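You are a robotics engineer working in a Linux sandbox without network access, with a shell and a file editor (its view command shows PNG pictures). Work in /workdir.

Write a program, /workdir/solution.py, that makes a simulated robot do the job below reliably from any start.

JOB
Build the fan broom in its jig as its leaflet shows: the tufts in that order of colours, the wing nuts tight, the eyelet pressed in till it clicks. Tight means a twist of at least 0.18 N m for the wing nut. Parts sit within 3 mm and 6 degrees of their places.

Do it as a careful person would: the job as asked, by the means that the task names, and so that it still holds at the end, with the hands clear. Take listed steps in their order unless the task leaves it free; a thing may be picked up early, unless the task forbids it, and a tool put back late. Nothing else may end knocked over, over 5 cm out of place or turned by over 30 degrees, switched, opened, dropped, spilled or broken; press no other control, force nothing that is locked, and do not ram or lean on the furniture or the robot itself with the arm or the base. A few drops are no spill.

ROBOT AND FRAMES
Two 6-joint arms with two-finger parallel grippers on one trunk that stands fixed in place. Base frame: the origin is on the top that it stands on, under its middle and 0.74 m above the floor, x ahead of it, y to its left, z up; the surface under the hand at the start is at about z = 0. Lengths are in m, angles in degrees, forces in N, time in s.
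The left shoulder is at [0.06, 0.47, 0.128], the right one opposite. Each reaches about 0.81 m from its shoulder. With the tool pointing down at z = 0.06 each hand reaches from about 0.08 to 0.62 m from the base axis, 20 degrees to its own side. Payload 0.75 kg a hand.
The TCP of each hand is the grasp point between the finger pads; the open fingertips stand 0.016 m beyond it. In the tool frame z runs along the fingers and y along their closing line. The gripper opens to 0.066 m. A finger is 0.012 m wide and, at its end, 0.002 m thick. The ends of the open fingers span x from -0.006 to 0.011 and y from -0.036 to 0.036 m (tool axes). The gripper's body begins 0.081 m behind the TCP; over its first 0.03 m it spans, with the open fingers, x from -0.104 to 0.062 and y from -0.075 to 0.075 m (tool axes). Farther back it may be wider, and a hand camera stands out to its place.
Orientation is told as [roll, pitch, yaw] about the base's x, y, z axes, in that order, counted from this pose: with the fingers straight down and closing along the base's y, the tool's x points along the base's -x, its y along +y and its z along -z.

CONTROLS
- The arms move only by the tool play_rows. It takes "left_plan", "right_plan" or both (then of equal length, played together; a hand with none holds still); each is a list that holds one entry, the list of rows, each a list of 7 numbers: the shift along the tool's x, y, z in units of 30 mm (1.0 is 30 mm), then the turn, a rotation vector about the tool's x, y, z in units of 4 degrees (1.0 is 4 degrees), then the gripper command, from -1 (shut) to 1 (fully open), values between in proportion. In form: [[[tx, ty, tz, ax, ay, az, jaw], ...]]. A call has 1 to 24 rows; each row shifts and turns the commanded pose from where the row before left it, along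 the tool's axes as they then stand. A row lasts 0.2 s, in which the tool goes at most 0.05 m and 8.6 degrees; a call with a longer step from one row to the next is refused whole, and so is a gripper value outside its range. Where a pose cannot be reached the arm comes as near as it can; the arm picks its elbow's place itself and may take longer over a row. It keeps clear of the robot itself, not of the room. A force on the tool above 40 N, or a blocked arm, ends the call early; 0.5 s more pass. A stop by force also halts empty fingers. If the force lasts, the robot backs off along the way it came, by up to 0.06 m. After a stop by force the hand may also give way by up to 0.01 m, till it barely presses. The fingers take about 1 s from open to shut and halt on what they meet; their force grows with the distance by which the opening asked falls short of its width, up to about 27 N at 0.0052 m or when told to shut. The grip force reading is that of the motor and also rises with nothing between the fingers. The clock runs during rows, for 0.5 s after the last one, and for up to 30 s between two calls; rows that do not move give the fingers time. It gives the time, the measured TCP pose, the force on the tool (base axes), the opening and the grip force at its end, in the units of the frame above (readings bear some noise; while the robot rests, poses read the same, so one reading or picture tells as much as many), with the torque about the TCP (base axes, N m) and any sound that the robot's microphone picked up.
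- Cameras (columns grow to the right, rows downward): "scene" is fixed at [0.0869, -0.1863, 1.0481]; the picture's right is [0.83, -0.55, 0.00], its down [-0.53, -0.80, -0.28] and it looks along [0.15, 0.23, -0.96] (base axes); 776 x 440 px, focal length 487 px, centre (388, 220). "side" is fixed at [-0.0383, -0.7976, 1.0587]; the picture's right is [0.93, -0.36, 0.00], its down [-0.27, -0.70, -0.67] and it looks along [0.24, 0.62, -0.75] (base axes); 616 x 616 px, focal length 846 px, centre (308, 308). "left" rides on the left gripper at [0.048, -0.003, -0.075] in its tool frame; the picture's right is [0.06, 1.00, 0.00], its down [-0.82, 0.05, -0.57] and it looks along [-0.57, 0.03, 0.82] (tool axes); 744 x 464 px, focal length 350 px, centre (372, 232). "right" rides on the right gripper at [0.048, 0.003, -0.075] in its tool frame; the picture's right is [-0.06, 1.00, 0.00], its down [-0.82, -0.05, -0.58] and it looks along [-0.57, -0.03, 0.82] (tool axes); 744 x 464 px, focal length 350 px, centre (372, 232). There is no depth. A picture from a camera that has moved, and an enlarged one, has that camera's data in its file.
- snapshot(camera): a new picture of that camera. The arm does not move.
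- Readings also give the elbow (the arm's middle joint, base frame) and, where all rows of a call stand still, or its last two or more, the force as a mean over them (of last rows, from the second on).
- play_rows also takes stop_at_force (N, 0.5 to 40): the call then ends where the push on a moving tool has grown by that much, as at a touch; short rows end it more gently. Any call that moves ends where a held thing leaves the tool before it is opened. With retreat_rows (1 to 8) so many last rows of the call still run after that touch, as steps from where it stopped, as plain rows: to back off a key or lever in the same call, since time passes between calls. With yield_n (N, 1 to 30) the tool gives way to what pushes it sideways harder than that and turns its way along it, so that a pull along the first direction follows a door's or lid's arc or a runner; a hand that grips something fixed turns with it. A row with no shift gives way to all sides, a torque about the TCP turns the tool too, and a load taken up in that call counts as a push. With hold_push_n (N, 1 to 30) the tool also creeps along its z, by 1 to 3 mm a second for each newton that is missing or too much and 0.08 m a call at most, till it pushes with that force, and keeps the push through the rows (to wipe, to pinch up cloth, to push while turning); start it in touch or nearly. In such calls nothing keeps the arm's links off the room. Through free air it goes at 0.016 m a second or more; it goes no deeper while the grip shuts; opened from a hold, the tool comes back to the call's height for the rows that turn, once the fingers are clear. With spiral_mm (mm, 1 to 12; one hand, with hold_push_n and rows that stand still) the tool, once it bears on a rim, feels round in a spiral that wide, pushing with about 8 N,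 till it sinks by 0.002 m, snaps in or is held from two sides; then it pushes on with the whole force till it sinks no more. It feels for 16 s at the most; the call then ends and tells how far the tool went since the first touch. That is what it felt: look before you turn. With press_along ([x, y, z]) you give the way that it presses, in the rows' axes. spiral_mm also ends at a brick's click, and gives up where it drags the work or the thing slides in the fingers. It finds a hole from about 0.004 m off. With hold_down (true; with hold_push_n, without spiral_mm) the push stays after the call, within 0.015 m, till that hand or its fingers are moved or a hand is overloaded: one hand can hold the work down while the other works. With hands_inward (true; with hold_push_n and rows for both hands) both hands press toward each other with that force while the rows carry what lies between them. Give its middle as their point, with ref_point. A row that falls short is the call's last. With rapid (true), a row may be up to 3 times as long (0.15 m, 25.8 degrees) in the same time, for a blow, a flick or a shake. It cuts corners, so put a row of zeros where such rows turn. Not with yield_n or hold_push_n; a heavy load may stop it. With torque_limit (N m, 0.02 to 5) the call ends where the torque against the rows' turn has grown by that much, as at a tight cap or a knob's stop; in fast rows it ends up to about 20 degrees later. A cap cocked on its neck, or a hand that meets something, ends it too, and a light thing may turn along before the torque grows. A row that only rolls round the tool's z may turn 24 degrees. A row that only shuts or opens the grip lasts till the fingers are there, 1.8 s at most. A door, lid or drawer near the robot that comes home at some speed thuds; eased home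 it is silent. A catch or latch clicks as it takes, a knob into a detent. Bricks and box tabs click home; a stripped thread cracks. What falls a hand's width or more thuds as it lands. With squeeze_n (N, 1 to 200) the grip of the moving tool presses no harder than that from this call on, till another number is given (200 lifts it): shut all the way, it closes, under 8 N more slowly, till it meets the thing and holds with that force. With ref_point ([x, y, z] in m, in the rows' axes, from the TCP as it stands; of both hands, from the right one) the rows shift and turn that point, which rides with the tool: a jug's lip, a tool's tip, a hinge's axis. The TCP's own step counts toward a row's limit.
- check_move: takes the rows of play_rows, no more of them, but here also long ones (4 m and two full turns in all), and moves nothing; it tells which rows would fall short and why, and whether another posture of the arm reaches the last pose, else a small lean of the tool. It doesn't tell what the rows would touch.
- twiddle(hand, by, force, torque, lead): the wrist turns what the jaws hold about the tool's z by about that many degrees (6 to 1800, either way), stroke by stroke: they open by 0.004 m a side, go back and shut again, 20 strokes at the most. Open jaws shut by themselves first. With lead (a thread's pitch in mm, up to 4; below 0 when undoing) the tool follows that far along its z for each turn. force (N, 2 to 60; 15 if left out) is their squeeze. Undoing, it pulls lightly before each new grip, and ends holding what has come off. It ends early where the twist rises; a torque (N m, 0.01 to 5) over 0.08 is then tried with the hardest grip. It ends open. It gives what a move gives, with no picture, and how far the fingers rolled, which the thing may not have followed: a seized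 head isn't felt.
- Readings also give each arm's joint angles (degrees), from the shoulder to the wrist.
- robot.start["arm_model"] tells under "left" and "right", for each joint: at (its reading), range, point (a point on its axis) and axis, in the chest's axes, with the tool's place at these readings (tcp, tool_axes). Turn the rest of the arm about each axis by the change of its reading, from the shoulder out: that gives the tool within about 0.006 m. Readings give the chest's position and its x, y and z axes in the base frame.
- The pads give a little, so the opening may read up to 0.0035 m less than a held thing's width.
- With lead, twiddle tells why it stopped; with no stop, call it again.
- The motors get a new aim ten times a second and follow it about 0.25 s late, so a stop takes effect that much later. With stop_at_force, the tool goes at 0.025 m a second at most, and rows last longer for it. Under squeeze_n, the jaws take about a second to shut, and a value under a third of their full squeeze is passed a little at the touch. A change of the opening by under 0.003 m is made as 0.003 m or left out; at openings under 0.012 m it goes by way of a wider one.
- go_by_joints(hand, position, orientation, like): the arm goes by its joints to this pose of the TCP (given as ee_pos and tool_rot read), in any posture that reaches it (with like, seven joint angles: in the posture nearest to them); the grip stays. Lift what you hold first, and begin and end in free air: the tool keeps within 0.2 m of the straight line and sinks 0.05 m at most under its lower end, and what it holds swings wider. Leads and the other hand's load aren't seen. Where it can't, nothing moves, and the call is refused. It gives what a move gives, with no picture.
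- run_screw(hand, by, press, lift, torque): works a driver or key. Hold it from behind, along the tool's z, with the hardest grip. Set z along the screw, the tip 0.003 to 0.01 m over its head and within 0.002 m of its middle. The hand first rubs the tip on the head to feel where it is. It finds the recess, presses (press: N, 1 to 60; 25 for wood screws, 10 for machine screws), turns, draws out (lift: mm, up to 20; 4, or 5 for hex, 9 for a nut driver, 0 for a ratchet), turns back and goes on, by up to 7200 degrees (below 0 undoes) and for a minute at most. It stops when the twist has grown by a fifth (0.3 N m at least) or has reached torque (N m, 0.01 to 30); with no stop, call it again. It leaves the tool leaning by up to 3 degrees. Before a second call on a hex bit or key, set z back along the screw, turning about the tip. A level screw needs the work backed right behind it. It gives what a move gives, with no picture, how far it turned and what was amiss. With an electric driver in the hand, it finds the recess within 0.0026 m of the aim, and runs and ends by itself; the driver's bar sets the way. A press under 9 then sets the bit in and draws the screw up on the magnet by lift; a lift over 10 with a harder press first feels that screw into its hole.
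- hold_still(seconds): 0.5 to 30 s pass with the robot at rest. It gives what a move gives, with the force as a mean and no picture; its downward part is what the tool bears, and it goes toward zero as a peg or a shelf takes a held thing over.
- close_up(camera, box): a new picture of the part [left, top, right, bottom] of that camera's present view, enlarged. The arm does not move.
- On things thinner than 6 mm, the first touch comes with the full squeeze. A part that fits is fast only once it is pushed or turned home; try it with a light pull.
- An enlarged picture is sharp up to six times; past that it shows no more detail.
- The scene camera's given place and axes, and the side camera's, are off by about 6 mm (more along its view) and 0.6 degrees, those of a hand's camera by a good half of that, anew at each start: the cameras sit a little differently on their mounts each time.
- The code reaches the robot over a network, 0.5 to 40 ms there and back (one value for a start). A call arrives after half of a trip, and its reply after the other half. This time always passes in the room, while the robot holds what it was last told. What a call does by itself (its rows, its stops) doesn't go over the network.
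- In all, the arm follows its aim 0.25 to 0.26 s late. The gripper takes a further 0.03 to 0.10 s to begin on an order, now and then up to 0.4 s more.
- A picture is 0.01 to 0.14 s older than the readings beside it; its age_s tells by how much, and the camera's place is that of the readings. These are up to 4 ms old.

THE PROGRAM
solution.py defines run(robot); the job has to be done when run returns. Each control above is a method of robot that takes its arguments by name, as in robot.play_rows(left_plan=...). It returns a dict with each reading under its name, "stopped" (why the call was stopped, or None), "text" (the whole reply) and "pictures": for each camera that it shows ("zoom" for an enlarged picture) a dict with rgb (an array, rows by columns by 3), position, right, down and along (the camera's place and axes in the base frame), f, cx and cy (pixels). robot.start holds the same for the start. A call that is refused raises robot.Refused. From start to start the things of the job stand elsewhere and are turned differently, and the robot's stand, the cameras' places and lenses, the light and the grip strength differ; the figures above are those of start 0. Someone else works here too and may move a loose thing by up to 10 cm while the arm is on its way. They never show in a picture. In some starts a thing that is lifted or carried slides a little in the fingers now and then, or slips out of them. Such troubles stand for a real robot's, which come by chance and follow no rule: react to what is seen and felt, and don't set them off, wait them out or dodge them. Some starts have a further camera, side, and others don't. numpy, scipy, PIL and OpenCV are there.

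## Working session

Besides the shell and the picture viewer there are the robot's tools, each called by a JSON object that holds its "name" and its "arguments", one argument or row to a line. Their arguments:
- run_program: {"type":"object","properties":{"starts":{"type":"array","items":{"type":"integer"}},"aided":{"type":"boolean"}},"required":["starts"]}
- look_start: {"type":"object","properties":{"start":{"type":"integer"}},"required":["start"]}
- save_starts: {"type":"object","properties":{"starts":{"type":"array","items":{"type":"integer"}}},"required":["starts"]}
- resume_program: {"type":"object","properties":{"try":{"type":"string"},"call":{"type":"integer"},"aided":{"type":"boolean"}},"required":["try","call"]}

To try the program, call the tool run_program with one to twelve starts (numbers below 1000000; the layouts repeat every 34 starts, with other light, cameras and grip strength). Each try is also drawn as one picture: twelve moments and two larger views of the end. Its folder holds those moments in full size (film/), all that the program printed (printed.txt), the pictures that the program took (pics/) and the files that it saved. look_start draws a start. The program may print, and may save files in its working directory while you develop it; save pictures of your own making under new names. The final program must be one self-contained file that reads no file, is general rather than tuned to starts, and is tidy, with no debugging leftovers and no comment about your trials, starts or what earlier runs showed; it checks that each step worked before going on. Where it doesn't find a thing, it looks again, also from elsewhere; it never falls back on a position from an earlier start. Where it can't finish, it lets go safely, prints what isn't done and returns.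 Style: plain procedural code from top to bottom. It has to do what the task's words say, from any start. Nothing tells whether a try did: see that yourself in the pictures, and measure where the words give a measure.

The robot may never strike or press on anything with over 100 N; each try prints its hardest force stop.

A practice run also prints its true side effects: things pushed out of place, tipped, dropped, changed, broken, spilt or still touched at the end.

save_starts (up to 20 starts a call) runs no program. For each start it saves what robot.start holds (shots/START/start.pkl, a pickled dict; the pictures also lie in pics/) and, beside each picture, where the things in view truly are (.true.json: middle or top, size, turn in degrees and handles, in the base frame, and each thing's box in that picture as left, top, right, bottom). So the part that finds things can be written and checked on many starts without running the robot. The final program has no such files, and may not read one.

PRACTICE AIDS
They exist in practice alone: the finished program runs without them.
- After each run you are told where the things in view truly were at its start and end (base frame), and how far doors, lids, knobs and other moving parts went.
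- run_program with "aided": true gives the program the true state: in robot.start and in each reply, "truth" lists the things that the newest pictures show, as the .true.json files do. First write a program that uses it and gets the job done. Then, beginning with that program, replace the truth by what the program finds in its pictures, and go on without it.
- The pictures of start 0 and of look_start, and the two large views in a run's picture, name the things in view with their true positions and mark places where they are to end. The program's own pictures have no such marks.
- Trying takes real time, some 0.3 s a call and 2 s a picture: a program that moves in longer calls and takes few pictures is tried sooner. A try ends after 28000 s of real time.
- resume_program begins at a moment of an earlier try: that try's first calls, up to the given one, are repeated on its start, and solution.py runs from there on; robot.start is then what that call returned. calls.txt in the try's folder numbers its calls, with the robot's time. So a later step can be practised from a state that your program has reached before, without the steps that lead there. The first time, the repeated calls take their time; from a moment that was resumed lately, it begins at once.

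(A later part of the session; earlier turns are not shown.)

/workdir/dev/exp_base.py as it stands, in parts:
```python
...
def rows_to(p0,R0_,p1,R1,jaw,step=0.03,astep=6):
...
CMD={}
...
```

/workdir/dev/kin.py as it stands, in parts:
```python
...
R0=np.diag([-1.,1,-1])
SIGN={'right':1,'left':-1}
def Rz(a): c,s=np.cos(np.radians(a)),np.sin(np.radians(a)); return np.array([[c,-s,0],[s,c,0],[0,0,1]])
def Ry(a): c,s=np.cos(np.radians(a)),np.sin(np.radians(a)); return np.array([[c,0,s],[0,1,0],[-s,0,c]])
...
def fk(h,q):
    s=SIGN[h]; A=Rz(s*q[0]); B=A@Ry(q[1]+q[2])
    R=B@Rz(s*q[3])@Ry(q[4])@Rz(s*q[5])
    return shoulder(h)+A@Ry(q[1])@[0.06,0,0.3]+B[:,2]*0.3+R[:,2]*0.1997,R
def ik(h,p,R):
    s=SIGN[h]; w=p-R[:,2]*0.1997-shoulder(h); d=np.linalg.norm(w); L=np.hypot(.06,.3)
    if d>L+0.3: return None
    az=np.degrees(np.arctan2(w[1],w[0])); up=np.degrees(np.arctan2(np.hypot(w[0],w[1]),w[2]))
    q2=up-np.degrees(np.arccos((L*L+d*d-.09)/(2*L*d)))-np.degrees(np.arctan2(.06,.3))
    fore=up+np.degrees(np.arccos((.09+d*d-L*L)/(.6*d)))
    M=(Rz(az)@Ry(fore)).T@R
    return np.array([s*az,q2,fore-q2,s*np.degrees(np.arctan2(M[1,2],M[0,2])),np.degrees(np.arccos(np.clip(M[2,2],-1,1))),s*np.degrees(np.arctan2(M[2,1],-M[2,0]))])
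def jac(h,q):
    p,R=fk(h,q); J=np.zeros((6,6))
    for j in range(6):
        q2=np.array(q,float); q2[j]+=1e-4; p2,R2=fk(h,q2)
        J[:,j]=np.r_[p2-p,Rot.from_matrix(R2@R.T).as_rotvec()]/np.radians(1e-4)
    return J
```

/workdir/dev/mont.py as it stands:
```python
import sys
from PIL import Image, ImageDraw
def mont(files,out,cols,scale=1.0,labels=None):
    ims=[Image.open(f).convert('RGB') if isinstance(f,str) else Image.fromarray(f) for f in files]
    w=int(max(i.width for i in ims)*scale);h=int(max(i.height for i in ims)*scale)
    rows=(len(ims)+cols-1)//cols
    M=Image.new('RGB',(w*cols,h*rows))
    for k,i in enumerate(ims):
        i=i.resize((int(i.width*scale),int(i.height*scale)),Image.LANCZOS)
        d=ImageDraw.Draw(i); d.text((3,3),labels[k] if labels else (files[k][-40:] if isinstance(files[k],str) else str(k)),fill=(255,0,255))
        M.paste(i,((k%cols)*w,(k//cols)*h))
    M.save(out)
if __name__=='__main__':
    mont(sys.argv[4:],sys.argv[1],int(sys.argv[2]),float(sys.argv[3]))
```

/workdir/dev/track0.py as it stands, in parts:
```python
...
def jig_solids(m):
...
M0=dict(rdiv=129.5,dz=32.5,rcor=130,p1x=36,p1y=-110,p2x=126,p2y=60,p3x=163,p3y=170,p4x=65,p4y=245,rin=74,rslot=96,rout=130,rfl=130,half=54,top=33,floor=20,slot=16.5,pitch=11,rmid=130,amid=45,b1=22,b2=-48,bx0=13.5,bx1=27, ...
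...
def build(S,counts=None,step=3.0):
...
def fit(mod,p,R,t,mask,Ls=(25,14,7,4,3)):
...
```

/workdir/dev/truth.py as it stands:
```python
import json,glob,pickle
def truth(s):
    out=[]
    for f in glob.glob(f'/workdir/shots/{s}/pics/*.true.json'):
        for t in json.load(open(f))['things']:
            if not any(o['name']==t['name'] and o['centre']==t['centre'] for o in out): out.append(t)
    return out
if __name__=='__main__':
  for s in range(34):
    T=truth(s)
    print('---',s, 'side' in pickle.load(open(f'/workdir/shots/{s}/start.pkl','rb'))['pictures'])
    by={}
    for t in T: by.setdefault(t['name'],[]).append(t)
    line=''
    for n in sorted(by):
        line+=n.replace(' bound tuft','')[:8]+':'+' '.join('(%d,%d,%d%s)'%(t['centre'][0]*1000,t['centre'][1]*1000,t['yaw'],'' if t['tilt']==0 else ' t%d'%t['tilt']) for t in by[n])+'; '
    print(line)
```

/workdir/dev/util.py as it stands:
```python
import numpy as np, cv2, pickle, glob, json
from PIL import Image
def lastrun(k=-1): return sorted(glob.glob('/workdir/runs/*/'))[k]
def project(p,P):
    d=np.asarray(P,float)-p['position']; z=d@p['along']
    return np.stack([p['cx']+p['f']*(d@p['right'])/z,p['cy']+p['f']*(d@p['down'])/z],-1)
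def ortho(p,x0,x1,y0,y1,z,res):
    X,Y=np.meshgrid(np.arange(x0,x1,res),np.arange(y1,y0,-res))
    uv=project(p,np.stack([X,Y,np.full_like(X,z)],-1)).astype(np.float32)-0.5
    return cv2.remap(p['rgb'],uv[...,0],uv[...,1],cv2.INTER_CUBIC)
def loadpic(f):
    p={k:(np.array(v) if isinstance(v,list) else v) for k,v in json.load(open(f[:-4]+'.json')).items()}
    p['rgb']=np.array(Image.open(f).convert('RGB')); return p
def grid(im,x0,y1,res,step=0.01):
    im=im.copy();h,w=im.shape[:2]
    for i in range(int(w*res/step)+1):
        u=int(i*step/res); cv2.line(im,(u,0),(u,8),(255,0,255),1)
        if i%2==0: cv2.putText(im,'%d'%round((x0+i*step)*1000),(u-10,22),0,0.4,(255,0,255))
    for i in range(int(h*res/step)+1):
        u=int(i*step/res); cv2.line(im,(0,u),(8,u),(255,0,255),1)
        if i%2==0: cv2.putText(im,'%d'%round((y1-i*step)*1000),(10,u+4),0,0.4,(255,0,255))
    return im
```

View /workdir/viz/a.png

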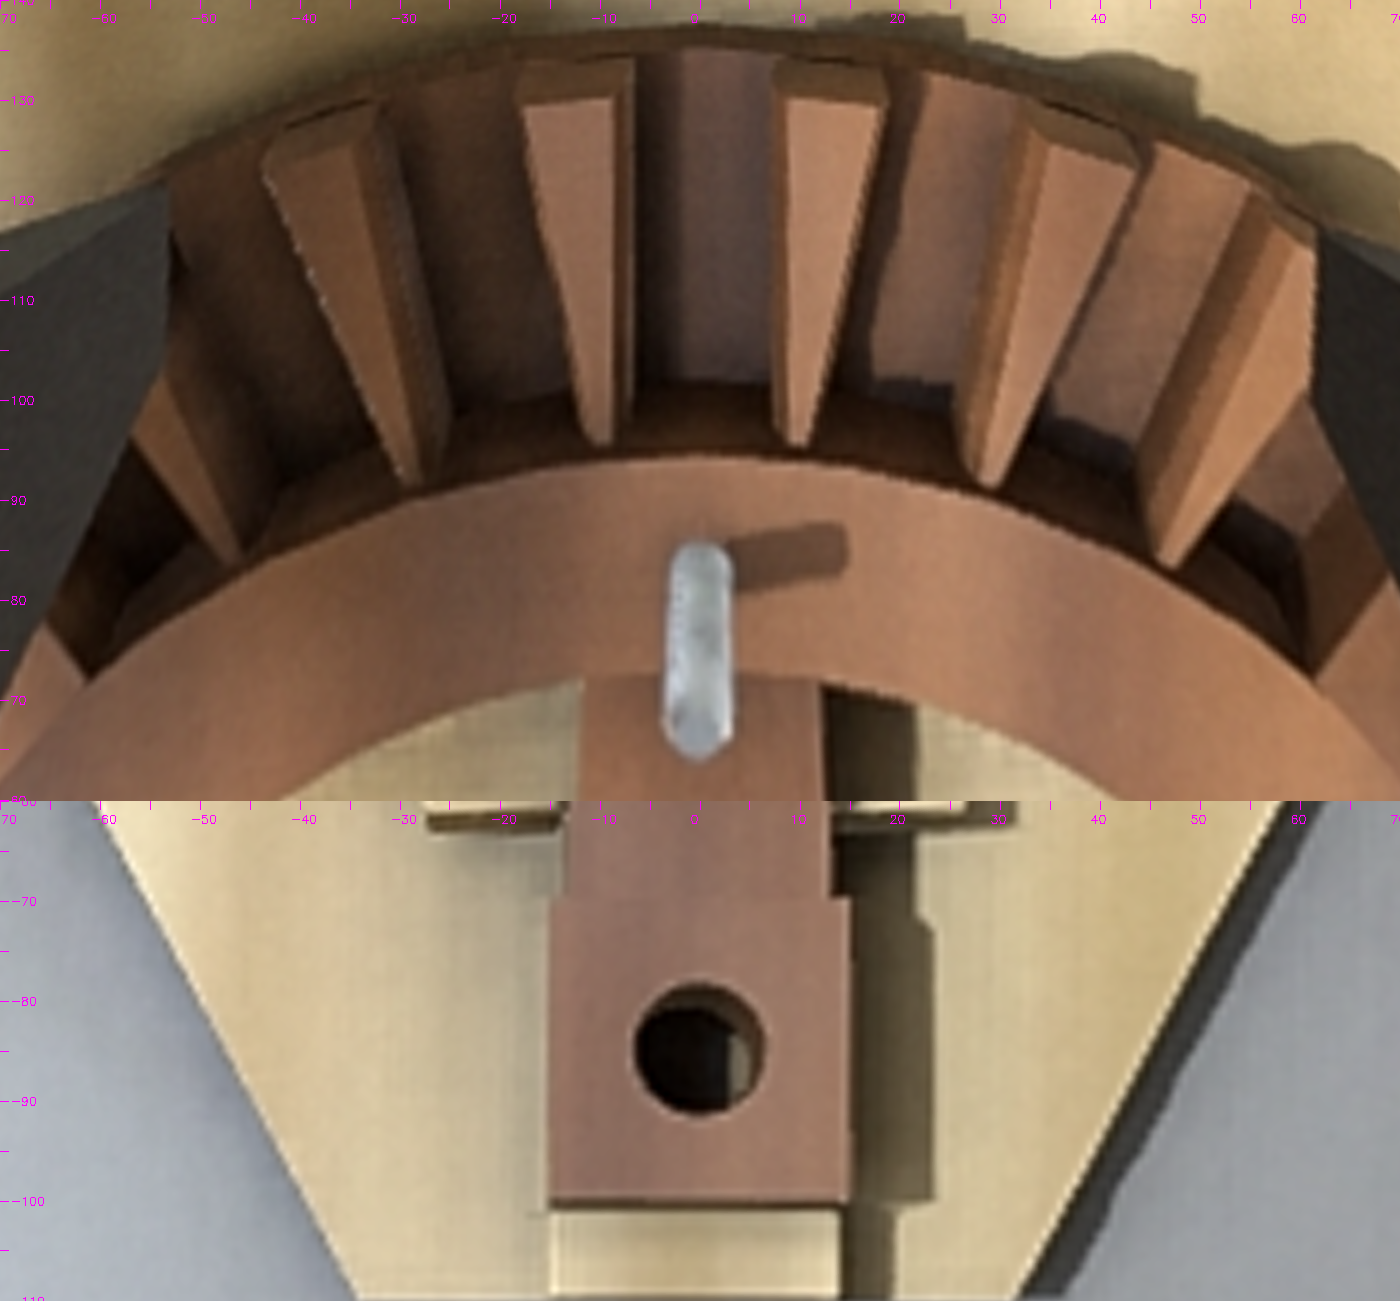

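```bash
cd /workdir; python3 - <<'E'
import pickle
m=dict(rdiv=129.7,dz=30.6,rcor=130,p1x=35,p1y=-110,p2x=125,p2y=60,p3x=163.25,p3y=169.05,p4x=64.7,p4y=241.5,rin=73,rslot=95,rout=129.2,rfl=130,half=54,top=33.7,floor=20,slot=16,pitch=12,rmid=130,b1=22.5,b2=-47.5,bx0=14,bz=23.4,scx=70,scy=20,scr=4.3,pinx=102.5,piny=89.1,pinr=4.3,pinz=24.1,sr=112,sa=47.5,srad=2.92,sz=53.3,cr=83,hw=13,hz=30,ew=15,ey=-70,ra1=215,raz=22)
pickle.dump(m,open('/tmp/m.pkl','wb')); pickle.dump(m,open('dev/m.pkl','wb'))
E
cat > dev/fit2.py <<'E'
import sys; sys.path.insert(0,'/workdir/dev')
from track0 import *
from kin import *
from scipy.optimize import least_squares
np.set_printoptions(precision=2,suppress=True,linewidth=200)
V=pickle.load(open('/tmp/V.pkl','rb')); mod=build(jig_solids(M0)); O=np.array([.385,-.09,0])
for l in V:
    l['R'],l['t'],l['info']=fit(mod,l['pic'],l['R'],l['t'],l['mask'],(5,3,3))
    h=l['h'];r=l['read'];p=np.array(r[h+'_ee_pos']);R=Rot.from_euler('xyz',r[h+'_tool_rot'],degrees=True).as_matrix()@R0
    l['q']=ik(h,p,R); l['qr']=np.delete(r[h+'_joint angles'],2); l['qc']=ik(h,*l['cmd']); l['mt']=R.T@(l['pic']['position']-p); l['mR']=R.T@l['R0']
    del l['mask'],l['pic']
pickle.dump(V,open('/tmp/V3.pkl','wb'))
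E
python3 dev/fit2.py; cat > dev/fit3.py <<'E'
import sys,pickle; sys.path.insert(0,'/workdir/dev')
from kin import *
from scipy.optimize import least_squares
np.set_printoptions(precision=2,suppress=True,linewidth=200)
V=pickle.load(open('/tmp/V3.pkl','rb')); O=np.array([.385,-.09,0])
def grav(h,q):
    s=SIGN[h]; A=Rz(s*q[0]); B=A@Ry(q[1]+q[2]); R=B@Rz(s*q[3])@Ry(q[4])@Rz(s*q[5])
    e=A@Ry(q[1])@[.06,0,.3]; w=e+B[:,2]*.3; g=w+R[:,2]*.07; z=np.array([0,0,-9.8])
    ms=[(0.8,e*.7),(0.7,(e+w)/2),(0.8,g)]
    T=lambda o,ax,k:sum(np.cross(c-o,m*z)@ax for m,c in ms[k:])
    return np.array([0,T(0,A[:,1],0),T(e,A[:,1],1),T(w,s*B[:,2],2),T(w,(B@Rz(s*q[3]))[:,1],2),0])
for h in ('right','left'):
    W=[l for l in V if l['h']==h]; mt=np.mean([l['mt'] for l in W],0); mR=Rot.from_matrix([l['mR'] for l in W]).mean().as_matrix()
    print(h,mt*1000,np.std([l['mt'] for l in W],0)*1000)
    def res(x,use):
        out=[]
        for l in W:
            q=l['q']+x[:6]+x[12:18]*grav(h,l['q'])*use
            p,R=fk(h,q); t=p+R@(mt+x[6:9]/1000); Rc=R@Rot.from_rotvec(np.radians(x[9:12])).as_matrix()@mR
            out.append(np.r_[(l['t']+O-t)*1000,np.degrees(Rot.from_matrix(l['R']@Rc.T).as_rotvec())*3])
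        return np.array(out)
    for use in (0,1):
        s=least_squares(lambda x:np.r_[res(x,use).ravel(),x*.1],np.zeros(18)); r=res(s.x,use); print(s.x[:6],s.x[6:12],s.x[12:],r.std(0))
    x=s.x
    for l,rr in zip(W,r):
        Rt=l['R']@(Rot.from_rotvec(np.radians(x[9:12])).as_matrix()@mR).T; pt=l['t']+O-Rt@(mt+x[6:9]/1000); qt=ik(h,pt,Rt)
        print(l['tag'],rr,'|',qt-l['q']-x[:6]-x[12:]*grav(h,l['q']),'|',l['qc']-l['q'])
E
python3 dev/fit3.py
```

```text
right [ 47.93   2.97 -74.96] [0.21 0.19 0.12]
[-0.2  -0.23  0.34  0.98 -0.22 -0.86] [-4.4  -2.22  4.82  0.02 -0.07  0.77] [0. 0. 0. 0. 0. 0.] [0.36 0.56 0.27 0.17 0.16 0.2 ]
[-0.21 -0.13  2.47  1.01 -0.24 -0.85] [-4.45 -2.19  4.81  0.03 -0.08  0.75] [-0.   -0.02 -0.62  0.47 -0.48  0.  ] [0.3  0.44 0.24 0.32 0.18 0.2 ]
v [-0.96  0.81 -0.42 -0.58 -0.49 -0.23] | [ 0.2   0.17 -0.16 -0.23  0.19  0.25] | [ 0.06 -0.27 -0.89 -0.2  -0.22 -0.19]
v [ 0.11 -0.22  0.24  0.42 -0.17  0.25] | [-0.04 -0.09  0.1   0.08 -0.08 -0.19] | [ 0.04 -0.06 -1.28  0.4   0.43 -0.21]
v [-0.3  -0.07 -0.06 -0.11 -0.03  0.06] | [ 0.03 -0.06  0.12 -0.03 -0.04 -0.01] | [ 0.33 -0.14 -1.21 -0.11  0.32  0.45]
v [-0.29  0.35 -0.36 -0.27 -0.29 -0.4 ] | [ 0.07  0.07 -0.03 -0.15  0.02  0.22] | [ 0.15 -2.15  0.02 -0.52 -0.1   0.56]
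v [-0.24  0.23 -0.02 -0.41 -0.06 -0.24] | [ 0.06  0.06 -0.08 -0.11  0.12  0.15] | [ 0.07 -1.95  0.15 -0.2   0.13  0.42]
s [-0.15  0.36  0.25 -0.22  0.01 -0.13] | [ 0.05  0.07 -0.15 -0.05  0.15  0.09] | [ 0.17 -1.2  -0.55  0.04  0.05  0.12]
s [-0.28  0.31 -0.16 -0.11 -0.2  -0.29] | [ 0.06  0.01  0.01 -0.09 -0.03  0.17] | [ 0.15 -0.56 -0.61  0.14 -0.    0.34]
s [-0.22  0.42  0.17 -0.21 -0.2  -0.1 ] | [ 0.08  0.05 -0.11 -0.1   0.08  0.11] | [ 0.04 -1.23  0.02 -0.44 -0.39 -0.01]
s [-0.22  0.29  0.13 -0.24 -0.15 -0.18] | [ 0.06  0.03 -0.08 -0.1   0.08  0.13] | [-0.04 -1.75 -0.08 -0.34 -0.46 -0.22]
s [-0.23  0.2   0.15 -0.2  -0.14 -0.07] | [ 0.06  0.01 -0.05 -0.09  0.06  0.08] | [-0.13 -1.83 -0.17 -0.15 -0.25 -0.05]
s [-0.25  0.19  0.13 -0.3  -0.15 -0.32] | [ 0.06  0.02 -0.05 -0.13  0.1   0.17] | [ 0.19 -1.69 -0.28 -0.4  -0.15  0.26]
v [-0.18 -0.01 -0.28 -0.05 -0.23 -0.25] | [ 0.05 -0.03  0.1  -0.11 -0.12  0.15] | [ 0.22 -1.33 -0.05 -0.17 -0.34  0.23]
v [-0.22  0.11 -0.32 -0.09 -0.59 -0.35] | [ 0.08 -0.03  0.12 -0.2  -0.09  0.25] | [ 0.23 -0.35 -0.65 -0.55  0.19 -0.13]
v [-0.76  0.27 -0.64  0.09 -0.61 -0.12] | [ 0.13 -0.12  0.33 -0.14 -0.26  0.24] | [ 0.09 -0.42 -1.01 -0.43  0.32 -0.49]
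v [-0.17 -0.33  0.06  0.49 -0.13  0.35] | [-0.03 -0.16  0.31  0.06 -0.21 -0.24] | [ 0.14 -1.61 -0.88  0.16  0.12  0.44]
v [ 0.18 -0.85 -0.05  0.51 -0.13  0.23] | [-0.1  -0.26  0.47  0.06 -0.31 -0.25] | [-0.23 -1.71  0.55 -0.1  -0.45 -0.44]
s [-0.03 -0.53 -0.02  0.4  -0.12  0.07] | [-0.05 -0.23  0.41  0.04 -0.28 -0.15] | [ 0.16 -1.02 -0.77  0.28  0.32  0.19]
s [-0.09 -0.62 -0.01  0.37  0.01  0.11] | [-0.06 -0.24  0.45  0.06 -0.26 -0.17] | [ 0.17 -0.57 -0.53  0.28  0.14 -0.06]
s [ 0.16 -0.58 -0.28  0.47  0.01 -0.06] | [-0.08 -0.22  0.46  0.09 -0.32 -0.14] | [ 0.07 -1.38 -0.16 -0.27 -0.25 -0.07]
s [ 0.07 -0.67 -0.16  0.52 -0.14 -0.03] | [-0.08 -0.28  0.53  0.07 -0.38 -0.16] | [ 0.18 -1.97 -0.34 -0.11 -0.41 -0.14]
s [ 0.14 -0.79 -0.11  0.33 -0.02 -0.01] | [-0.09 -0.22  0.41  0.06 -0.25 -0.14] | [ 0.2  -1.62 -0.88 -0.44  0.23  0.13]
s [ 0.46 -0.67  0.12  0.36  0.23  0.2 ] | [-0.11 -0.02  0.03  0.13  0.   -0.16] | [ 0.04 -2.01 -0.52 -0.13 -0.36 -0.47]
v [ 0.22 -0.28  0.38  0.33 -0.01  0.19] | [-0.07 -0.02 -0.    0.13  0.01 -0.18] | [ 0.24 -1.69 -0.18  0.02 -0.24  0.2 ]
v [-0.17 -0.14 -0.16  0.09 -0.2  -0.15] | [ 0.02 -0.06  0.14 -0.05 -0.15  0.07] | [ 0.01 -0.49 -0.86 -0.03  0.38  0.12]
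v [-0.43 -0.52 -0.4   0.02 -0.33  0.19] | [ 0.03 -0.51  1.05 -0.13 -0.58 -0.19] | [ 0.33  0.27 -2.34 -0.19  1.23 -0.08]
v [ 0.3   0.1   0.22  0.03 -0.05 -0.12] | [-0.02  0.02 -0.08 -0.01  0.04  0.03] | [ 0.31 -1.49 -0.46 -0.36  0.25  0.19]
left [ 47.94  -2.99 -74.55] [0.54 0.27 0.18]
[-1.03 -0.53  0.63  2.68 -0.21  0.47] [ 1.36  1.08 -5.52  0.18  0.31 -1.45] [0. 0. 0. 0. 0. 0.] [0.33 0.22 0.34 0.21 0.15 0.2 ]
[-1.04 -0.75 -1.02  2.72 -0.08  0.47] [ 1.33  1.08 -5.28  0.17  0.31 -1.45] [-0.    0.03  0.48  0.36 -1.46  0.  ] [0.31 0.2  0.31 0.16 0.22 0.2 ]
v [-0.22  0.26  0.13 -0.24 -0.09  0.52] | [ 0.01 -0.27  0.47 -0.   -0.3   0.17] | [ 0.04 -1.12  0.47 -0.19 -0.53  0.29]
v [-0.1   0.1   0.52 -0.28 -0.06  0.03] | [-0.   -0.11  0.12  0.03 -0.1   0.01] | [ 0.08 -0.58 -0.42 -0.2  -0.14  0.4 ]
v [ 0.24 -0.21  0.11 -0.28  0.08 -0.19] | [-0.03  0.06 -0.1   0.1  -0.   -0.11] | [ 0.33 -1.94 -0.34  0.   -0.26  0.32]
v [-0.81  0.37  0.21 -0.49 -0.38  0.35] | [ 0.05 -0.68  1.23 -0.04 -0.76  0.15] | [ 0.12 -1.38  0.9  -0.07 -0.96 -0.11]
v [ 0.13  0.26  0.04  0.03  0.08 -0.18] | [-0.03  0.01 -0.03  0.02  0.07 -0.07] | [-0.17 -1.94 -0.4   0.36  0.02  0.08]
s [ 0.07  0.21 -0.27 -0.15  0.14 -0.1 ] | [-0.04 -0.03  0.13  0.08 -0.07 -0.09] | [ 0.1  -1.26 -0.86  0.42  0.37  0.17]
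s [ 0.01  0.21 -0.11 -0.06  0.01  0.17] | [-0.02 -0.08  0.17  0.01 -0.11 -0.  ] | [ 0.23 -0.6  -1.11  0.2   0.39  0.05]
s [ 0.21  0.2  -0.27 -0.06  0.24 -0.17] | [-0.05  0.03  0.01  0.08  0.03 -0.09] | [-0.01 -1.19 -0.51 -0.17 -0.28 -0.15]
s [ 0.1   0.21  0.02  0.05  0.18 -0.  ] | [-0.03  0.   -0.    0.03  0.06 -0.01] | [ 0.1  -1.91 -0.17 -0.24 -0.17 -0.02]
s [ 0.47  0.18 -0.09 -0.03  0.37 -0.12] | [-0.07  0.11 -0.16  0.11  0.15 -0.05] | [ 0.11 -1.97 -0.66 -0.29 -0.02 -0.01]
s [ 0.26  0.46 -0.31  0.06  0.23  0.04] | [-0.06 -0.03  0.11  0.05 -0.   -0.05] | [-0.2  -2.29  0.13  0.12 -0.38 -0.57]
v [-0.53 -0.05  0.99 -0.47 -0.67  0.01] | [ 0.1  -0.16  0.08 -0.19 -0.1   0.15] | [ 0.21 -0.4  -0.13 -0.34 -0.04  0.05]
v [-0.64  0.45 -0.16  0.   -0.07  0.4 ] | [ 0.03 -0.45  0.88 -0.05 -0.47  0.1 ] | [-0.09  0.06 -1.86  0.13  0.66 -0.12]
v [-0.25 -0.24  0.25 -0.1   0.08 -0.05] | [ 0.03 -0.   -0.04  0.04  0.03  0.01] | [ 0.02 -1.89 -0.31  0.02  0.21  0.36]
v [-0.23  0.15  0.02  0.   -0.01 -0.22] | [ 0.   -0.05  0.08  0.01 -0.01 -0.08] | [ 0.13 -0.55 -0.53 -0.06 -0.17  0.49]
v [ 0.16 -0.05 -0.26 -0.01  0.13 -0.28] | [-0.01  0.07 -0.07  0.04  0.07 -0.09] | [-0.07 -0.22 -1.5   0.14  0.72  0.28]
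s [ 0.16 -0.03 -0.33 -0.09  0.   -0.17] | [-0.01  0.04 -0.    0.03 -0.02 -0.09] | [ 0.1  -0.11 -1.49  0.23  0.59  0.22]
s [-0.14 -0.05 -0.43  0.06  0.17 -0.25] | [ 0.01  0.03  0.03  0.03  0.03 -0.07] | [ 0.22 -0.22 -1.24  0.25  0.85  0.41]
s [-0.09  0.02 -0.54  0.02  0.09  0.01] | [ 0.    0.    0.1   0.02 -0.07 -0.03] | [ 0.09 -1.01 -0.18 -0.22 -0.46 -0.04]
s [-0.24  0.07 -0.23  0.06  0.05 -0.07] | [ 0.01 -0.04  0.11  0.   -0.04 -0.03] | [ 0.04 -1.75 -0.29 -0.24  0.03  0.11]
s [ 0.01 -0.12 -0.32  0.1  -0.   -0.17] | [ 0.02  0.04 -0.02 -0.02  0.01 -0.04] | [-0.14 -2.12 -0.15 -0.18 -0.03 -0.38]
s [-0.04 -0.29 -0.21  0.06  0.06 -0.12] | [ 0.03  0.06 -0.07 -0.    0.04  0.  ] | [-0.07 -2.38  0.35 -0.28 -0.4  -0.03]
v [-0.02 -0.08  0.11 -0.08 -0.3  -0.  ] | [ 0.03 -0.03  0.02 -0.08 -0.07  0.04] | [-0.08 -1.82 -0.26 -0.39  0.42  0.35]
v [ 0.67 -0.07  0.16 -0.    0.11 -0.23] | [-0.07  0.09 -0.18  0.06  0.13 -0.14] | [-0.01 -1.43 -1.04  0.02  0.47  0.19]
v [-0.15  0.15  0.09 -0.22 -0.3   0.07] | [ 0.01 -0.15  0.25 -0.04 -0.22  0.02] | [ 0.1  -0.48 -0.69 -0.03  0.18  0.2 ]
v [ 0.06 -0.01 -0.   -0.16 -0.28 -0.06] | [ 0.01 -0.05  0.07 -0.04 -0.12 -0.02] | [-0.12 -1.79 -0.72  0.11  0.04  0.19]
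```

```bash
cd /workdir
cat dev/exp_base.py dev/kin.py > solution.py; cat >> solution.py <<'E'
np.set_printoptions(precision=2,suppress=True,linewidth=220)
def play(robot,h,qs):
    rows=[]
    for q in qs:
        rows+=rows_to(*CMD[h],*fk(h,q),1); CMD[h]=fk(h,q)
    return robot.play_rows(**{h+'_plan':[rows]})
def rq(r,h): return ik(h,*pose(r,h))
def run(robot):
    h='right'; p0=np.array([0.35,-0.05,0.12])
    robot.go_by_joints(hand=h,position=list(p0),orientation=[0,0,0]); CMD[h]=(p0,R0)
    q0=ik(h,p0,R0); print(q0)
    for j,st in ((0,.05),(1,.1),(2,.1),(4,.1)):
        q=q0.copy(); q[j]-=3; play(robot,h,[q]); q[j]+=3; r=play(robot,h,[q]); out=[]
        J=jac(h,q)[:3,j]*np.pi/180; pr=pose(r,h)[0]
        for sg,n in ((1,14),(-1,30 if j==1 else 22)):
            for k in range(n):
                q[j]+=sg*st; r=play(robot,h,[q]); out.append((pose(r,h)[0]-pr)@J/(J@J))
        print(j,'mm/deg',np.linalg.norm(J)*1000); print(np.array(out[:14])); print(np.array(out[14:]))
    rng=np.random.default_rng(1)
    for name,back,n,hold in (('fast',[1,-2.5,-2,1.2,1.5,1.5],3,1),('slow',[1,-2.5,-2,1.2,1.5,1.5],12,1),('slow2',[1,2.5,2,1.2,1.5,1.5],12,1)):
        E=[]
        for k in range(8):
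            qt=q0+rng.normal(0,.1,6); b=np.array(back)
            r=play(robot,h,[qt+b]*3+[qt+b*(1-(i+1)/n) for i in range(n)]+[qt]*hold)
            E.append(np.r_[(pose(r,h)[0]-fk(h,qt)[0])*1000,rq(r,h)-qt])
        print(name,np.mean(E,0),np.std(E,0))
    for name,per in (('dither1',1),('dither2',2)):
        E=[]
        for k in range(8):
            qt=q0+rng.normal(0,.1,6); b=np.array([.5,1.6,1.2,.8,.9,1.0])*(1.8 if per==1 else 1.2); n=22//per
            r=play(robot,h,[qt+b*(1-i/n)*(-1)**i for i in range(n) for _ in range(per)]+[qt])
            E.append(np.r_[(pose(r,h)[0]-fk(h,qt)[0])*1000,rq(r,h)-qt])
        print(name,np.mean(E,0),np.std(E,0))
E
```

```text
(no output)
```

{"name": "run_program", "arguments": {
  "starts": [2]
}}

```text
start 2: the program crashed; ended at 201 s after 186 calls; force stops 0; side effects: none; picture: runs/008_start2/film.png
truly, at the start (base frame, m): green bound tuft middle [0.165, -0.012, 0.007], turned 71.0 degrees; red bound tuft middle [0.493, 0.324, 0.007], turned -90.0 degrees; yellow bound tuft middle [0.097, 0.236, 0.007], turned 90.0 degrees; blue bound tuft middle [0.433, 0.265, 0.007], turned -90.0 degrees; yellow bound tuft middle [0.625, 0.323, 0.007], turned 162.0 degrees; red bound tuft middle [0.246, 0.441, 0.007], turned -149.0 degrees; green bound tuft middle [0.302, 0.213, 0.007], turned -22.0 degrees; clamp bar middle [0.273, -0.304, 0.005], turned -78.0 degrees; washer middle [0.51, -0.155, 0.013], turned -90.0 degrees; washer middle [0.51, -0.21, 0.013], turned -90.0 degrees; washer middle [0.51, -0.265, 0.013], turned -90.0 degrees; wing nut middle [0.125, -0.24, 0.007], turned 68.0 degrees; wing nut middle [0.547, -0.071, 0.007], turned 90.0 degrees; wing nut middle [0.127, -0.144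, 0.007], turned -175.0 degrees; hanging eyelet middle [0.435, -0.304, 0.011], turned 136.0 degrees; broom stock middle [0.385, -0.075, 0.033], turned -90.0 degrees
truly, at the end (base frame, m): green bound tuft middle [0.165, -0.012, 0.007], turned 71.0 degrees; red bound tuft middle [0.493, 0.324, 0.007], turned -90.0 degrees; yellow bound tuft middle [0.097, 0.236, 0.007], turned 90.0 degrees; blue bound tuft middle [0.433, 0.265, 0.007], turned -90.0 degrees; yellow bound tuft middle [0.625, 0.323, 0.007], turned 162.0 degrees; red bound tuft middle [0.246, 0.441, 0.007], turned -149.0 degrees; green bound tuft middle [0.302, 0.213, 0.007], turned -22.0 degrees; clamp bar middle [0.273, -0.304, 0.005], turned -78.0 degrees; washer middle [0.51, -0.155, 0.013], turned -90.0 degrees; washer middle [0.51, -0.21, 0.013], turned -90.0 degrees; washer middle [0.51, -0.265, 0.013], turned -90.0 degrees; wing nut middle [0.125, -0.24, 0.007], turned 68.0 degrees; wing nut middle [0.547, -0.071, 0.007], turned 90.0 degrees; wing nut middle [0.127, -0.144, 0.007], turned -175.0 degrees; hanging eyelet middle [0.435, -0.304, 0.011], turned 136.0 degrees; broom stock middle [0.385, -0.075, 0.033], turned -90.0 degrees
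[55.38 32.5  63.06  0.   84.44 55.38]
0 mm/deg 8.908020984881558
[0.01 0.   0.01 0.01 0.07 0.23 0.23 0.28 0.33 0.39 0.45 0.51 0.55 0.58]
[ 0.61  0.61  0.61  0.61  0.61  0.61  0.6   0.56  0.5   0.43  0.41  0.18  0.18  0.14 -0.05 -0.06 -0.06 -0.1  -0.16 -0.21 -0.22 -0.32]
1 mm/deg 8.90911518416688
[0.36 0.37 0.38 0.54 0.54 0.56 0.76 1.01 1.24 1.24 1.26 1.38 1.54 1.54]
[1.62 1.56 1.45 1.44 1.49 1.49 1.48 1.63 1.63 1.62 1.6  1.59 1.58 1.55 1.54 1.47 1.45 1.42 1.3  1.21 1.19 0.8  0.79 0.75 0.73 0.43 0.4  0.37 0.31 0.09]
2 mm/deg 6.565093924578129
[0.53 0.81 1.3  1.31 1.32 1.48 1.46 1.47 1.47 1.48 1.72 1.79 1.93 1.92]
[1.93 1.93 1.92 1.63 1.56 1.58 1.59 1.61 1.58 1.57 1.55 1.46 1.43 1.41 1.21 1.2  0.92 0.9  0.88 0.56 0.56 0.27]
4 mm/deg 3.48542251633936
[0.08 0.65 1.06 1.06 1.06 1.07 1.38 1.35 1.37 1.59 1.61 1.61 1.93 1.97]
[ 1.98  1.97  1.94  1.94  1.94  1.77  1.75  1.08  1.08  1.08  1.02  1.02  0.92  0.85  0.77  0.04  0.06  0.06  0.06 -0.05 -0.11 -0.13]
fast [-2.05 -0.69 -4.14  0.16  0.16  0.53 -0.04 -0.12  0.17] [0.65 1.04 1.15 0.13 0.21 0.4  0.05 0.29 0.17]
slow [-2.7   1.04 -4.35  0.27  0.27  0.37  0.12 -0.25  0.19] [0.66 0.86 0.66 0.09 0.13 0.32 0.06 0.19 0.1 ]
slow2 [ -4.65  -0.9  -21.41   0.32   2.     0.71   0.14  -0.06   0.28] [0.87 0.99 1.31 0.04 0.2  0.43 0.09 0.19 0.16]
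Traceback (most recent call last):
  File "solution.py", line 93, in run
    r=play(robot,h,[qt+b*(1-i/n)*(-1)**i for i in range(n) for _ in range(per)]+[qt])
  File "solution.py", line 68, in play
    return robot.play_rows(**{h+'_plan':[rows]})
           ~~~~~~~~~~~~~~~^^^^^^^^^^^^^^^^^^^^^^
Refused: the rows must be a list of 1 to 24 entries
```

```bash
cd /workdir; cat dev/exp_base.py dev/kin.py > solution.py; cat >> solution.py <<'E'
np.set_printoptions(precision=2,suppress=True,linewidth=220)
def play(robot,h,qs):
    rows=[]
    for q in qs:
        rows+=rows_to(*CMD[h],*fk(h,q),1,0.049,8.5); CMD[h]=fk(h,q)
    return robot.play_rows(**{h+'_plan':[rows]})
def rq(r,h): return ik(h,*pose(r,h))
def run(robot):
    h='right'; p0=np.array([0.35,-0.05,0.12])
    robot.go_by_joints(hand=h,position=list(p0),orientation=[0,0,0]); CMD[h]=(p0,R0)
    q0=ik(h,p0,R0); print(q0)
    rng=np.random.default_rng(1)
    q=q0.copy()
    r=play(robot,h,[q+[1,-2.5,-2,1.2,1.5,1.5]]*3+[q]*2)
    for k in range(10):
        q[5]+=1; r=play(robot,h,[q]); print('spin',rq(r,h)-q,r['right_joint angles'],(pose(r,h)[0]-p0)*1000,r['right_contact_force'])
    for k in range(14):
        q[4]+=.1; r=play(robot,h,[q]); print('pitch',rq(r,h)-q,r['right_joint angles'],(pose(r,h)[0]-p0)*1000,r['right_contact_force'],r['right_ft_torque'])
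    for name,per,amp in (('dither1',1,1.5),('dither1b',1,2.5),('dither2',2,1.2)):
        E=[]
        for k in range(8):
            qt=q0+rng.normal(0,.1,6); b=np.array([.4,1.3,1.0,.6,.8,.8])*amp; n=22//per
            r=play(robot,h,[qt+b*(1-i/n)*(-1)**i for i in range(n) for _ in range(per)]+[qt])
            E.append(np.r_[(pose(r,h)[0]-fk(h,qt)[0])*1000,rq(r,h)-qt])
        print(name,np.mean(E,0),np.std(E,0))
E
```

```text
(no output)
```

{"name": "run_program", "arguments": {
  "starts": [2]
}}

```text
start 2: the program crashed; ended at 21 s after 27 calls; force stops 0; side effects: none; picture: runs/009_start2/film.png
truly, at the start (base frame, m): green bound tuft middle [0.165, -0.012, 0.007], turned 71.0 degrees; red bound tuft middle [0.493, 0.324, 0.007], turned -90.0 degrees; yellow bound tuft middle [0.097, 0.236, 0.007], turned 90.0 degrees; blue bound tuft middle [0.433, 0.265, 0.007], turned -90.0 degrees; yellow bound tuft middle [0.625, 0.323, 0.007], turned 162.0 degrees; red bound tuft middle [0.246, 0.441, 0.007], turned -149.0 degrees; green bound tuft middle [0.302, 0.213, 0.007], turned -22.0 degrees; clamp bar middle [0.273, -0.304, 0.005], turned -78.0 degrees; washer middle [0.51, -0.155, 0.013], turned -90.0 degrees; washer middle [0.51, -0.21, 0.013], turned -90.0 degrees; washer middle [0.51, -0.265, 0.013], turned -90.0 degrees; wing nut middle [0.125, -0.24, 0.007], turned 68.0 degrees; wing nut middle [0.547, -0.071, 0.007], turned 90.0 degrees; wing nut middle [0.127, -0.144, 0.007], turned -175.0 degrees; hanging eyelet middle [0.435, -0.304, 0.011], turned 136.0 degrees; broom stock middle [0.385, -0.075, 0.033], turned -90.0 degrees
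truly, at the end (base frame, m): green bound tuft middle [0.165, -0.012, 0.007], turned 71.0 degrees; red bound tuft middle [0.493, 0.324, 0.007], turned -90.0 degrees; yellow bound tuft middle [0.097, 0.236, 0.007], turned 90.0 degrees; blue bound tuft middle [0.433, 0.265, 0.007], turned -90.0 degrees; yellow bound tuft middle [0.625, 0.323, 0.007], turned 162.0 degrees; red bound tuft middle [0.246, 0.441, 0.007], turned -149.0 degrees; green bound tuft middle [0.302, 0.213, 0.007], turned -22.0 degrees; clamp bar middle [0.273, -0.304, 0.005], turned -78.0 degrees; washer middle [0.51, -0.155, 0.013], turned -90.0 degrees; washer middle [0.51, -0.21, 0.013], turned -90.0 degrees; washer middle [0.51, -0.265, 0.013], turned -90.0 degrees; wing nut middle [0.125, -0.24, 0.007], turned 68.0 degrees; wing nut middle [0.547, -0.071, 0.007], turned 90.0 degrees; wing nut middle [0.127, -0.144, 0.007], turned -175.0 degrees; hanging eyelet middle [0.435, -0.304, 0.011], turned 136.0 degrees; broom stock middle [0.385, -0.075, 0.033], turned -90.0 degrees
84.4, 65.1] [-2.2 -1.6 -8.2] [1.1, 2.1, 1.3] [-0.17, 0.05, 0.0]
pitch [ 0.06  0.51  0.72  0.03 -0.42 -0.25] [55.4, 33.1, 0.0, 63.6, 0.1, 84.4, 65.1] [-2.  -1.8 -8.3] [2.9, 2.5, 1.5] [-0.1, -0.05, 0.02]
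pitch [ 0.03  0.55  0.86  0.08 -0.55 -0.28] [55.4, 33.1, 0.0, 63.8, 0.1, 84.3, 65.1] [-2.2 -2.2 -9.3] [4.1, 5.9, 2.8] [-0.23, 0.12, 0.04]
pitch [ 0.04  0.53  0.89 -0.18 -0.57  0.16] [55.4, 33.1, 0.0, 63.8, -0.1, 84.4, 65.5] [-1.8 -3.  -9.3] [-3.3, -4.9, -0.5] [0.18, -0.16, -0.02]
pitch [ 0.02  0.55  0.86 -0.08 -0.62  0.12] [55.4, 33.1, 0.0, 63.8, -0.1, 84.4, 65.5] [-1.9 -3.  -9.3] [-1.6, -3.2, -1.2] [0.19, -0.23, 0.01]
pitch [ 0.04  0.6   0.51  0.07 -0.02  0.13] [55.4, 33.1, 0.0, 63.5, 0.1, 85.1, 65.4] [-3.1 -3.4 -7.9] [-4.3, -5.8, -1.2] [0.0, -0.12, 0.0]
pitch [ 0.04  0.6   0.51  0.07 -0.12  0.13] [55.4, 33.2, 0.0, 63.5, 0.1, 85.2, 65.4] [-3.1 -3.4 -7.9] [-3.2, -5.6, 0.3] [0.01, -0.12, 0.01]
pitch [ 0.04  0.6   0.51  0.07 -0.22  0.13] [55.4, 33.2, 0.0, 63.5, 0.1, 85.2, 65.4] [-3.1 -3.4 -7.9] [-3.7, -4.4, -1.2] [-0.01, -0.12, -0.01]
pitch [ 0.04  0.61  0.5   0.06 -0.33  0.12] [55.4, 33.2, 0.0, 63.5, 0.1, 85.1, 65.4] [-3.  -3.4 -8. ] [1.8, 1.7, 2.8] [-0.2, 0.04, -0.02]
pitch [0.02 0.55 0.59 0.04 0.09 0.09] [55.4, 33.2, 0.0, 63.5, 0.1, 85.7, 65.4] [-4.  -5.3 -7.8] [-6.1, -10.2, -2.3] [0.26, -0.08, -0.01]
pitch [0.02 0.55 0.57 0.04 0.   0.09] [55.4, 33.2, 0.0, 63.5, 0.1, 85.7, 65.4] [-4.  -5.3 -7.7] [-6.7, -8.8, -2.5] [0.28, -0.07, -0.02]
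pitch [ 0.01  0.58  0.52  0.04 -0.07  0.09] [55.4, 33.2, 0.0, 63.4, 0.1, 85.8, 65.4] [-3.9 -5.2 -7.7] [-6.3, -8.6, -1.1] [0.28, -0.02, -0.01]
pitch [ 0.01  0.58  0.52  0.04 -0.17  0.09] [55.4, 33.2, 0.0, 63.4, 0.1, 85.8, 65.4] [-3.9 -5.2 -7.7] [-5.8, -8.3, -2.3] [0.26, -0.01, -0.01]
Traceback (most recent call last):
  File "solution.py", line 85, in run
    r=play(robot,h,[qt+b*(1-i/n)*(-1)**i for i in range(n) for _ in range(per)]+[qt])
  File "solution.py", line 68, in play
    return robot.play_rows(**{h+'_plan':[rows]})
           ~~~~~~~~~~~~~~~^^^^^^^^^^^^^^^^^^^^^^
Refused: the rows must be a list of 1 to 24 entries
```

```bash
cd /workdir; head -26 $(ls -d runs/*/ | tail -1)printed.txt
```

```text
[55.38 32.5  63.06  0.   84.44 55.38]
spin [ 0.25  0.45  0.55  0.03 -0.15 -0.16] [55.6, 33.0, 0.0, 63.5, 0.1, 84.3, 56.2] [-2.9 -0.2 -6.9] [0.4, -0.3, 2.3]
spin [ 0.18  0.44  0.84 -0.05 -0.48 -0.42] [55.5, 33.1, 0.0, 63.7, 0.0, 84.1, 56.9] [-2.2 -0.7 -8.3] [2.1, 3.6, 2.3]
spin [ 0.12  0.43  0.88 -0.03 -0.51 -0.18] [55.5, 33.1, 0.0, 63.8, 0.0, 84.1, 58.1] [-1.9 -1.  -8.4] [1.5, 4.5, 3.4]
spin [ 0.1   0.46  0.85  0.06 -0.45 -0.61] [55.5, 33.1, 0.0, 63.8, 0.1, 84.1, 58.7] [-2.  -1.  -8.5] [1.0, 1.7, 1.0]
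spin [ 0.1   0.48  0.82  0.08 -0.44 -0.42] [55.5, 33.1, 0.0, 63.8, 0.1, 84.1, 59.9] [-2.  -0.9 -8.5] [-4.6, -6.2, -1.6]
spin [ 0.09  0.45  0.85 -0.08 -0.32 -0.  ] [55.5, 33.1, 0.0, 63.7, -0.1, 84.2, 61.3] [-1.8 -1.7 -8.4] [-6.8, -10.2, -3.0]
spin [ 0.09  0.47  0.81 -0.07 -0.3  -0.3 ] [55.5, 33.1, 0.0, 63.7, -0.1, 84.2, 62.0] [-1.8 -1.6 -8.4] [-5.5, -8.5, -1.6]
spin [ 0.1   0.44  0.84 -0.05 -0.3  -0.2 ] [55.5, 33.1, 0.0, 63.7, 0.0, 84.3, 63.1] [-2.  -1.6 -8.3] [-5.9, -10.9, -3.0]
spin [ 0.1   0.52  0.68  0.01 -0.09 -0.31] [55.5, 33.1, 0.0, 63.6, 0.0, 84.4, 64.0] [-2.2 -1.6 -8.2] [-5.5, -8.7, -2.9]
spin [ 0.09  0.49  0.73  0.03 -0.1  -0.32] [55.5, 33.1, 0.0, 63.6, 0.1, 84.4, 65.0] [-2.3 -1.7 -8.1] [-7.5, -10.3, -2.6]
pitch [ 0.09  0.52  0.67  0.03 -0.17 -0.22] [55.5, 33.1, 0.0, 63.6, 0.1, 84.4, 65.1] [-2.2 -1.6 -8.1] [-3.8, -4.7, -0.1] [-0.08, -0.04, 0.03]
pitch [ 0.09  0.52  0.69  0.03 -0.29 -0.22] [55.5, 33.1, 0.0, 63.6, 0.1, 84.4, 65.1] [-2.2 -1.6 -8.2] [1.1, 2.1, 1.3] [-0.17, 0.05, 0.0]
pitch [ 0.06  0.51  0.72  0.03 -0.42 -0.25] [55.4, 33.1, 0.0, 63.6, 0.1, 84.4, 65.1] [-2.  -1.8 -8.3] [2.9, 2.5, 1.5] [-0.1, -0.05, 0.02]
pitch [ 0.03  0.55  0.86  0.08 -0.55 -0.28] [55.4, 33.1, 0.0, 63.8, 0.1, 84.3, 65.1] [-2.2 -2.2 -9.3] [4.1, 5.9, 2.8] [-0.23, 0.12, 0.04]
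pitch [ 0.04  0.53  0.89 -0.18 -0.57  0.16] [55.4, 33.1, 0.0, 63.8, -0.1, 84.4, 65.5] [-1.8 -3.  -9.3] [-3.3, -4.9, -0.5] [0.18, -0.16, -0.02]
pitch [ 0.02  0.55  0.86 -0.08 -0.62  0.12] [55.4, 33.1, 0.0, 63.8, -0.1, 84.4, 65.5] [-1.9 -3.  -9.3] [-1.6, -3.2, -1.2] [0.19, -0.23, 0.01]
pitch [ 0.04  0.6   0.51  0.07 -0.02  0.13] [55.4, 33.1, 0.0, 63.5, 0.1, 85.1, 65.4] [-3.1 -3.4 -7.9] [-4.3, -5.8, -1.2] [0.0, -0.12, 0.0]
pitch [ 0.04  0.6   0.51  0.07 -0.12  0.13] [55.4, 33.2, 0.0, 63.5, 0.1, 85.2, 65.4] [-3.1 -3.4 -7.9] [-3.2, -5.6, 0.3] [0.01, -0.12, 0.01]
pitch [ 0.04  0.6   0.51  0.07 -0.22  0.13] [55.4, 33.2, 0.0, 63.5, 0.1, 85.2, 65.4] [-3.1 -3.4 -7.9] [-3.7, -4.4, -1.2] [-0.01, -0.12, -0.01]
pitch [ 0.04  0.61  0.5   0.06 -0.33  0.12] [55.4, 33.2, 0.0, 63.5, 0.1, 85.1, 65.4] [-3.  -3.4 -8. ] [1.8, 1.7, 2.8] [-0.2, 0.04, -0.02]
pitch [0.02 0.55 0.59 0.04 0.09 0.09] [55.4, 33.2, 0.0, 63.5, 0.1, 85.7, 65.4] [-4.  -5.3 -7.8] [-6.1, -10.2, -2.3] [0.26, -0.08, -0.01]
pitch [0.02 0.55 0.57 0.04 0.   0.09] [55.4, 33.2, 0.0, 63.5, 0.1, 85.7, 65.4] [-4.  -5.3 -7.7] [-6.7, -8.8, -2.5] [0.28, -0.07, -0.02]
pitch [ 0.01  0.58  0.52  0.04 -0.07  0.09] [55.4, 33.2, 0.0, 63.4, 0.1, 85.8, 65.4] [-3.9 -5.2 -7.7] [-6.3, -8.6, -1.1] [0.28, -0.02, -0.01]
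pitch [ 0.01  0.58  0.52  0.04 -0.17  0.09] [55.4, 33.2, 0.0, 63.4, 0.1, 85.8, 65.4] [-3.9 -5.2 -7.7] [-5.8, -8.3, -2.3] [0.26, -0.01, -0.01]
Traceback (most recent call last):
```

```bash
cd /workdir; cat dev/exp_base.py dev/kin.py > solution.py; cat >> solution.py <<'E'
np.set_printoptions(precision=2,suppress=True,linewidth=220)
def play(robot,h,qs):
    rows=[]
    for q in qs:
        rows+=rows_to(*CMD[h],*fk(h,q),1,0.049,8.5); CMD[h]=fk(h,q)
    return robot.play_rows(**{h+'_plan':[rows[:24]]})
def rq(r,h): return ik(h,*pose(r,h))
def run(robot):
    h='right'; p0=np.array([0.35,-0.05,0.12])
    r=robot.go_by_joints(hand=h,position=list(p0),orientation=[0,0,0]); CMD[h]=(p0,R0)
    q0=ik(h,p0,R0); rng=np.random.default_rng(1); D=[]
    def step(c,tag):
        nonlocal r
        q=rq(r,h); c0=ik(h,*CMD[h]); r=play(robot,h,[c]); D.append((tag,q,c0,c,rq(r,h),pose(r,h)[0],r['right_contact_force'],r['right_ft_torque']))
    for mode,gain in (('A',1.0),('B',0.7)):
      mid=np.array([0,-1.0,-.55,0,0,0]); half=np.array([.12,.7,.35,.15,.2,.25])
      dead=np.array([.025,.03,.08,.1,.1,.3])
      for k in range(10):
        pt=p0+rng.normal(0,.006,3); qt=ik(h,pt,R0); errs=[]
        for it in range(12):
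            q=rq(r,h); d=qt-q
            if mode=='B' and it>0:
                J=jac(h,q)[:3]*np.pi/180; W=np.array([1,1,1.5,.5,.5,0])
                d=W*np.linalg.pinv(J*W)@np.eye(3)@(pt-pose(r,h)[0]) if False else W*(np.linalg.pinv(J*W)@(pt-pose(r,h)[0]))
            c=q+d+mid+half*np.clip(d/dead,-1,1)*(np.abs(d)>dead/2)
            step(c,mode); e=(pose(r,h)[0]-pt)*1000; errs.append(np.linalg.norm(e[:2]))
        print(mode,np.array(errs),'%.1f'%e[2])
    for name,per,amp in (('dither1',1,1.0),('dither2',2,.8)):
        E=[]
        for k in range(8):
            qt=q0+rng.normal(0,.1,6); b=np.array([.4,1.2,-1.0,.6,.8,.8])*amp; n=20//per
            r=play(robot,h,[qt+b*(1-i/n)*(-1)**i for i in range(n) for _ in range(per)]+[qt])
            E.append(np.r_[(pose(r,h)[0]-fk(h,qt)[0])*1000,rq(r,h)-qt])
        print(name,np.mean(E,0),np.std(E,0))
    pickle.dump(D,open('d.pkl','wb'))
E
```

```text
(no output)
```

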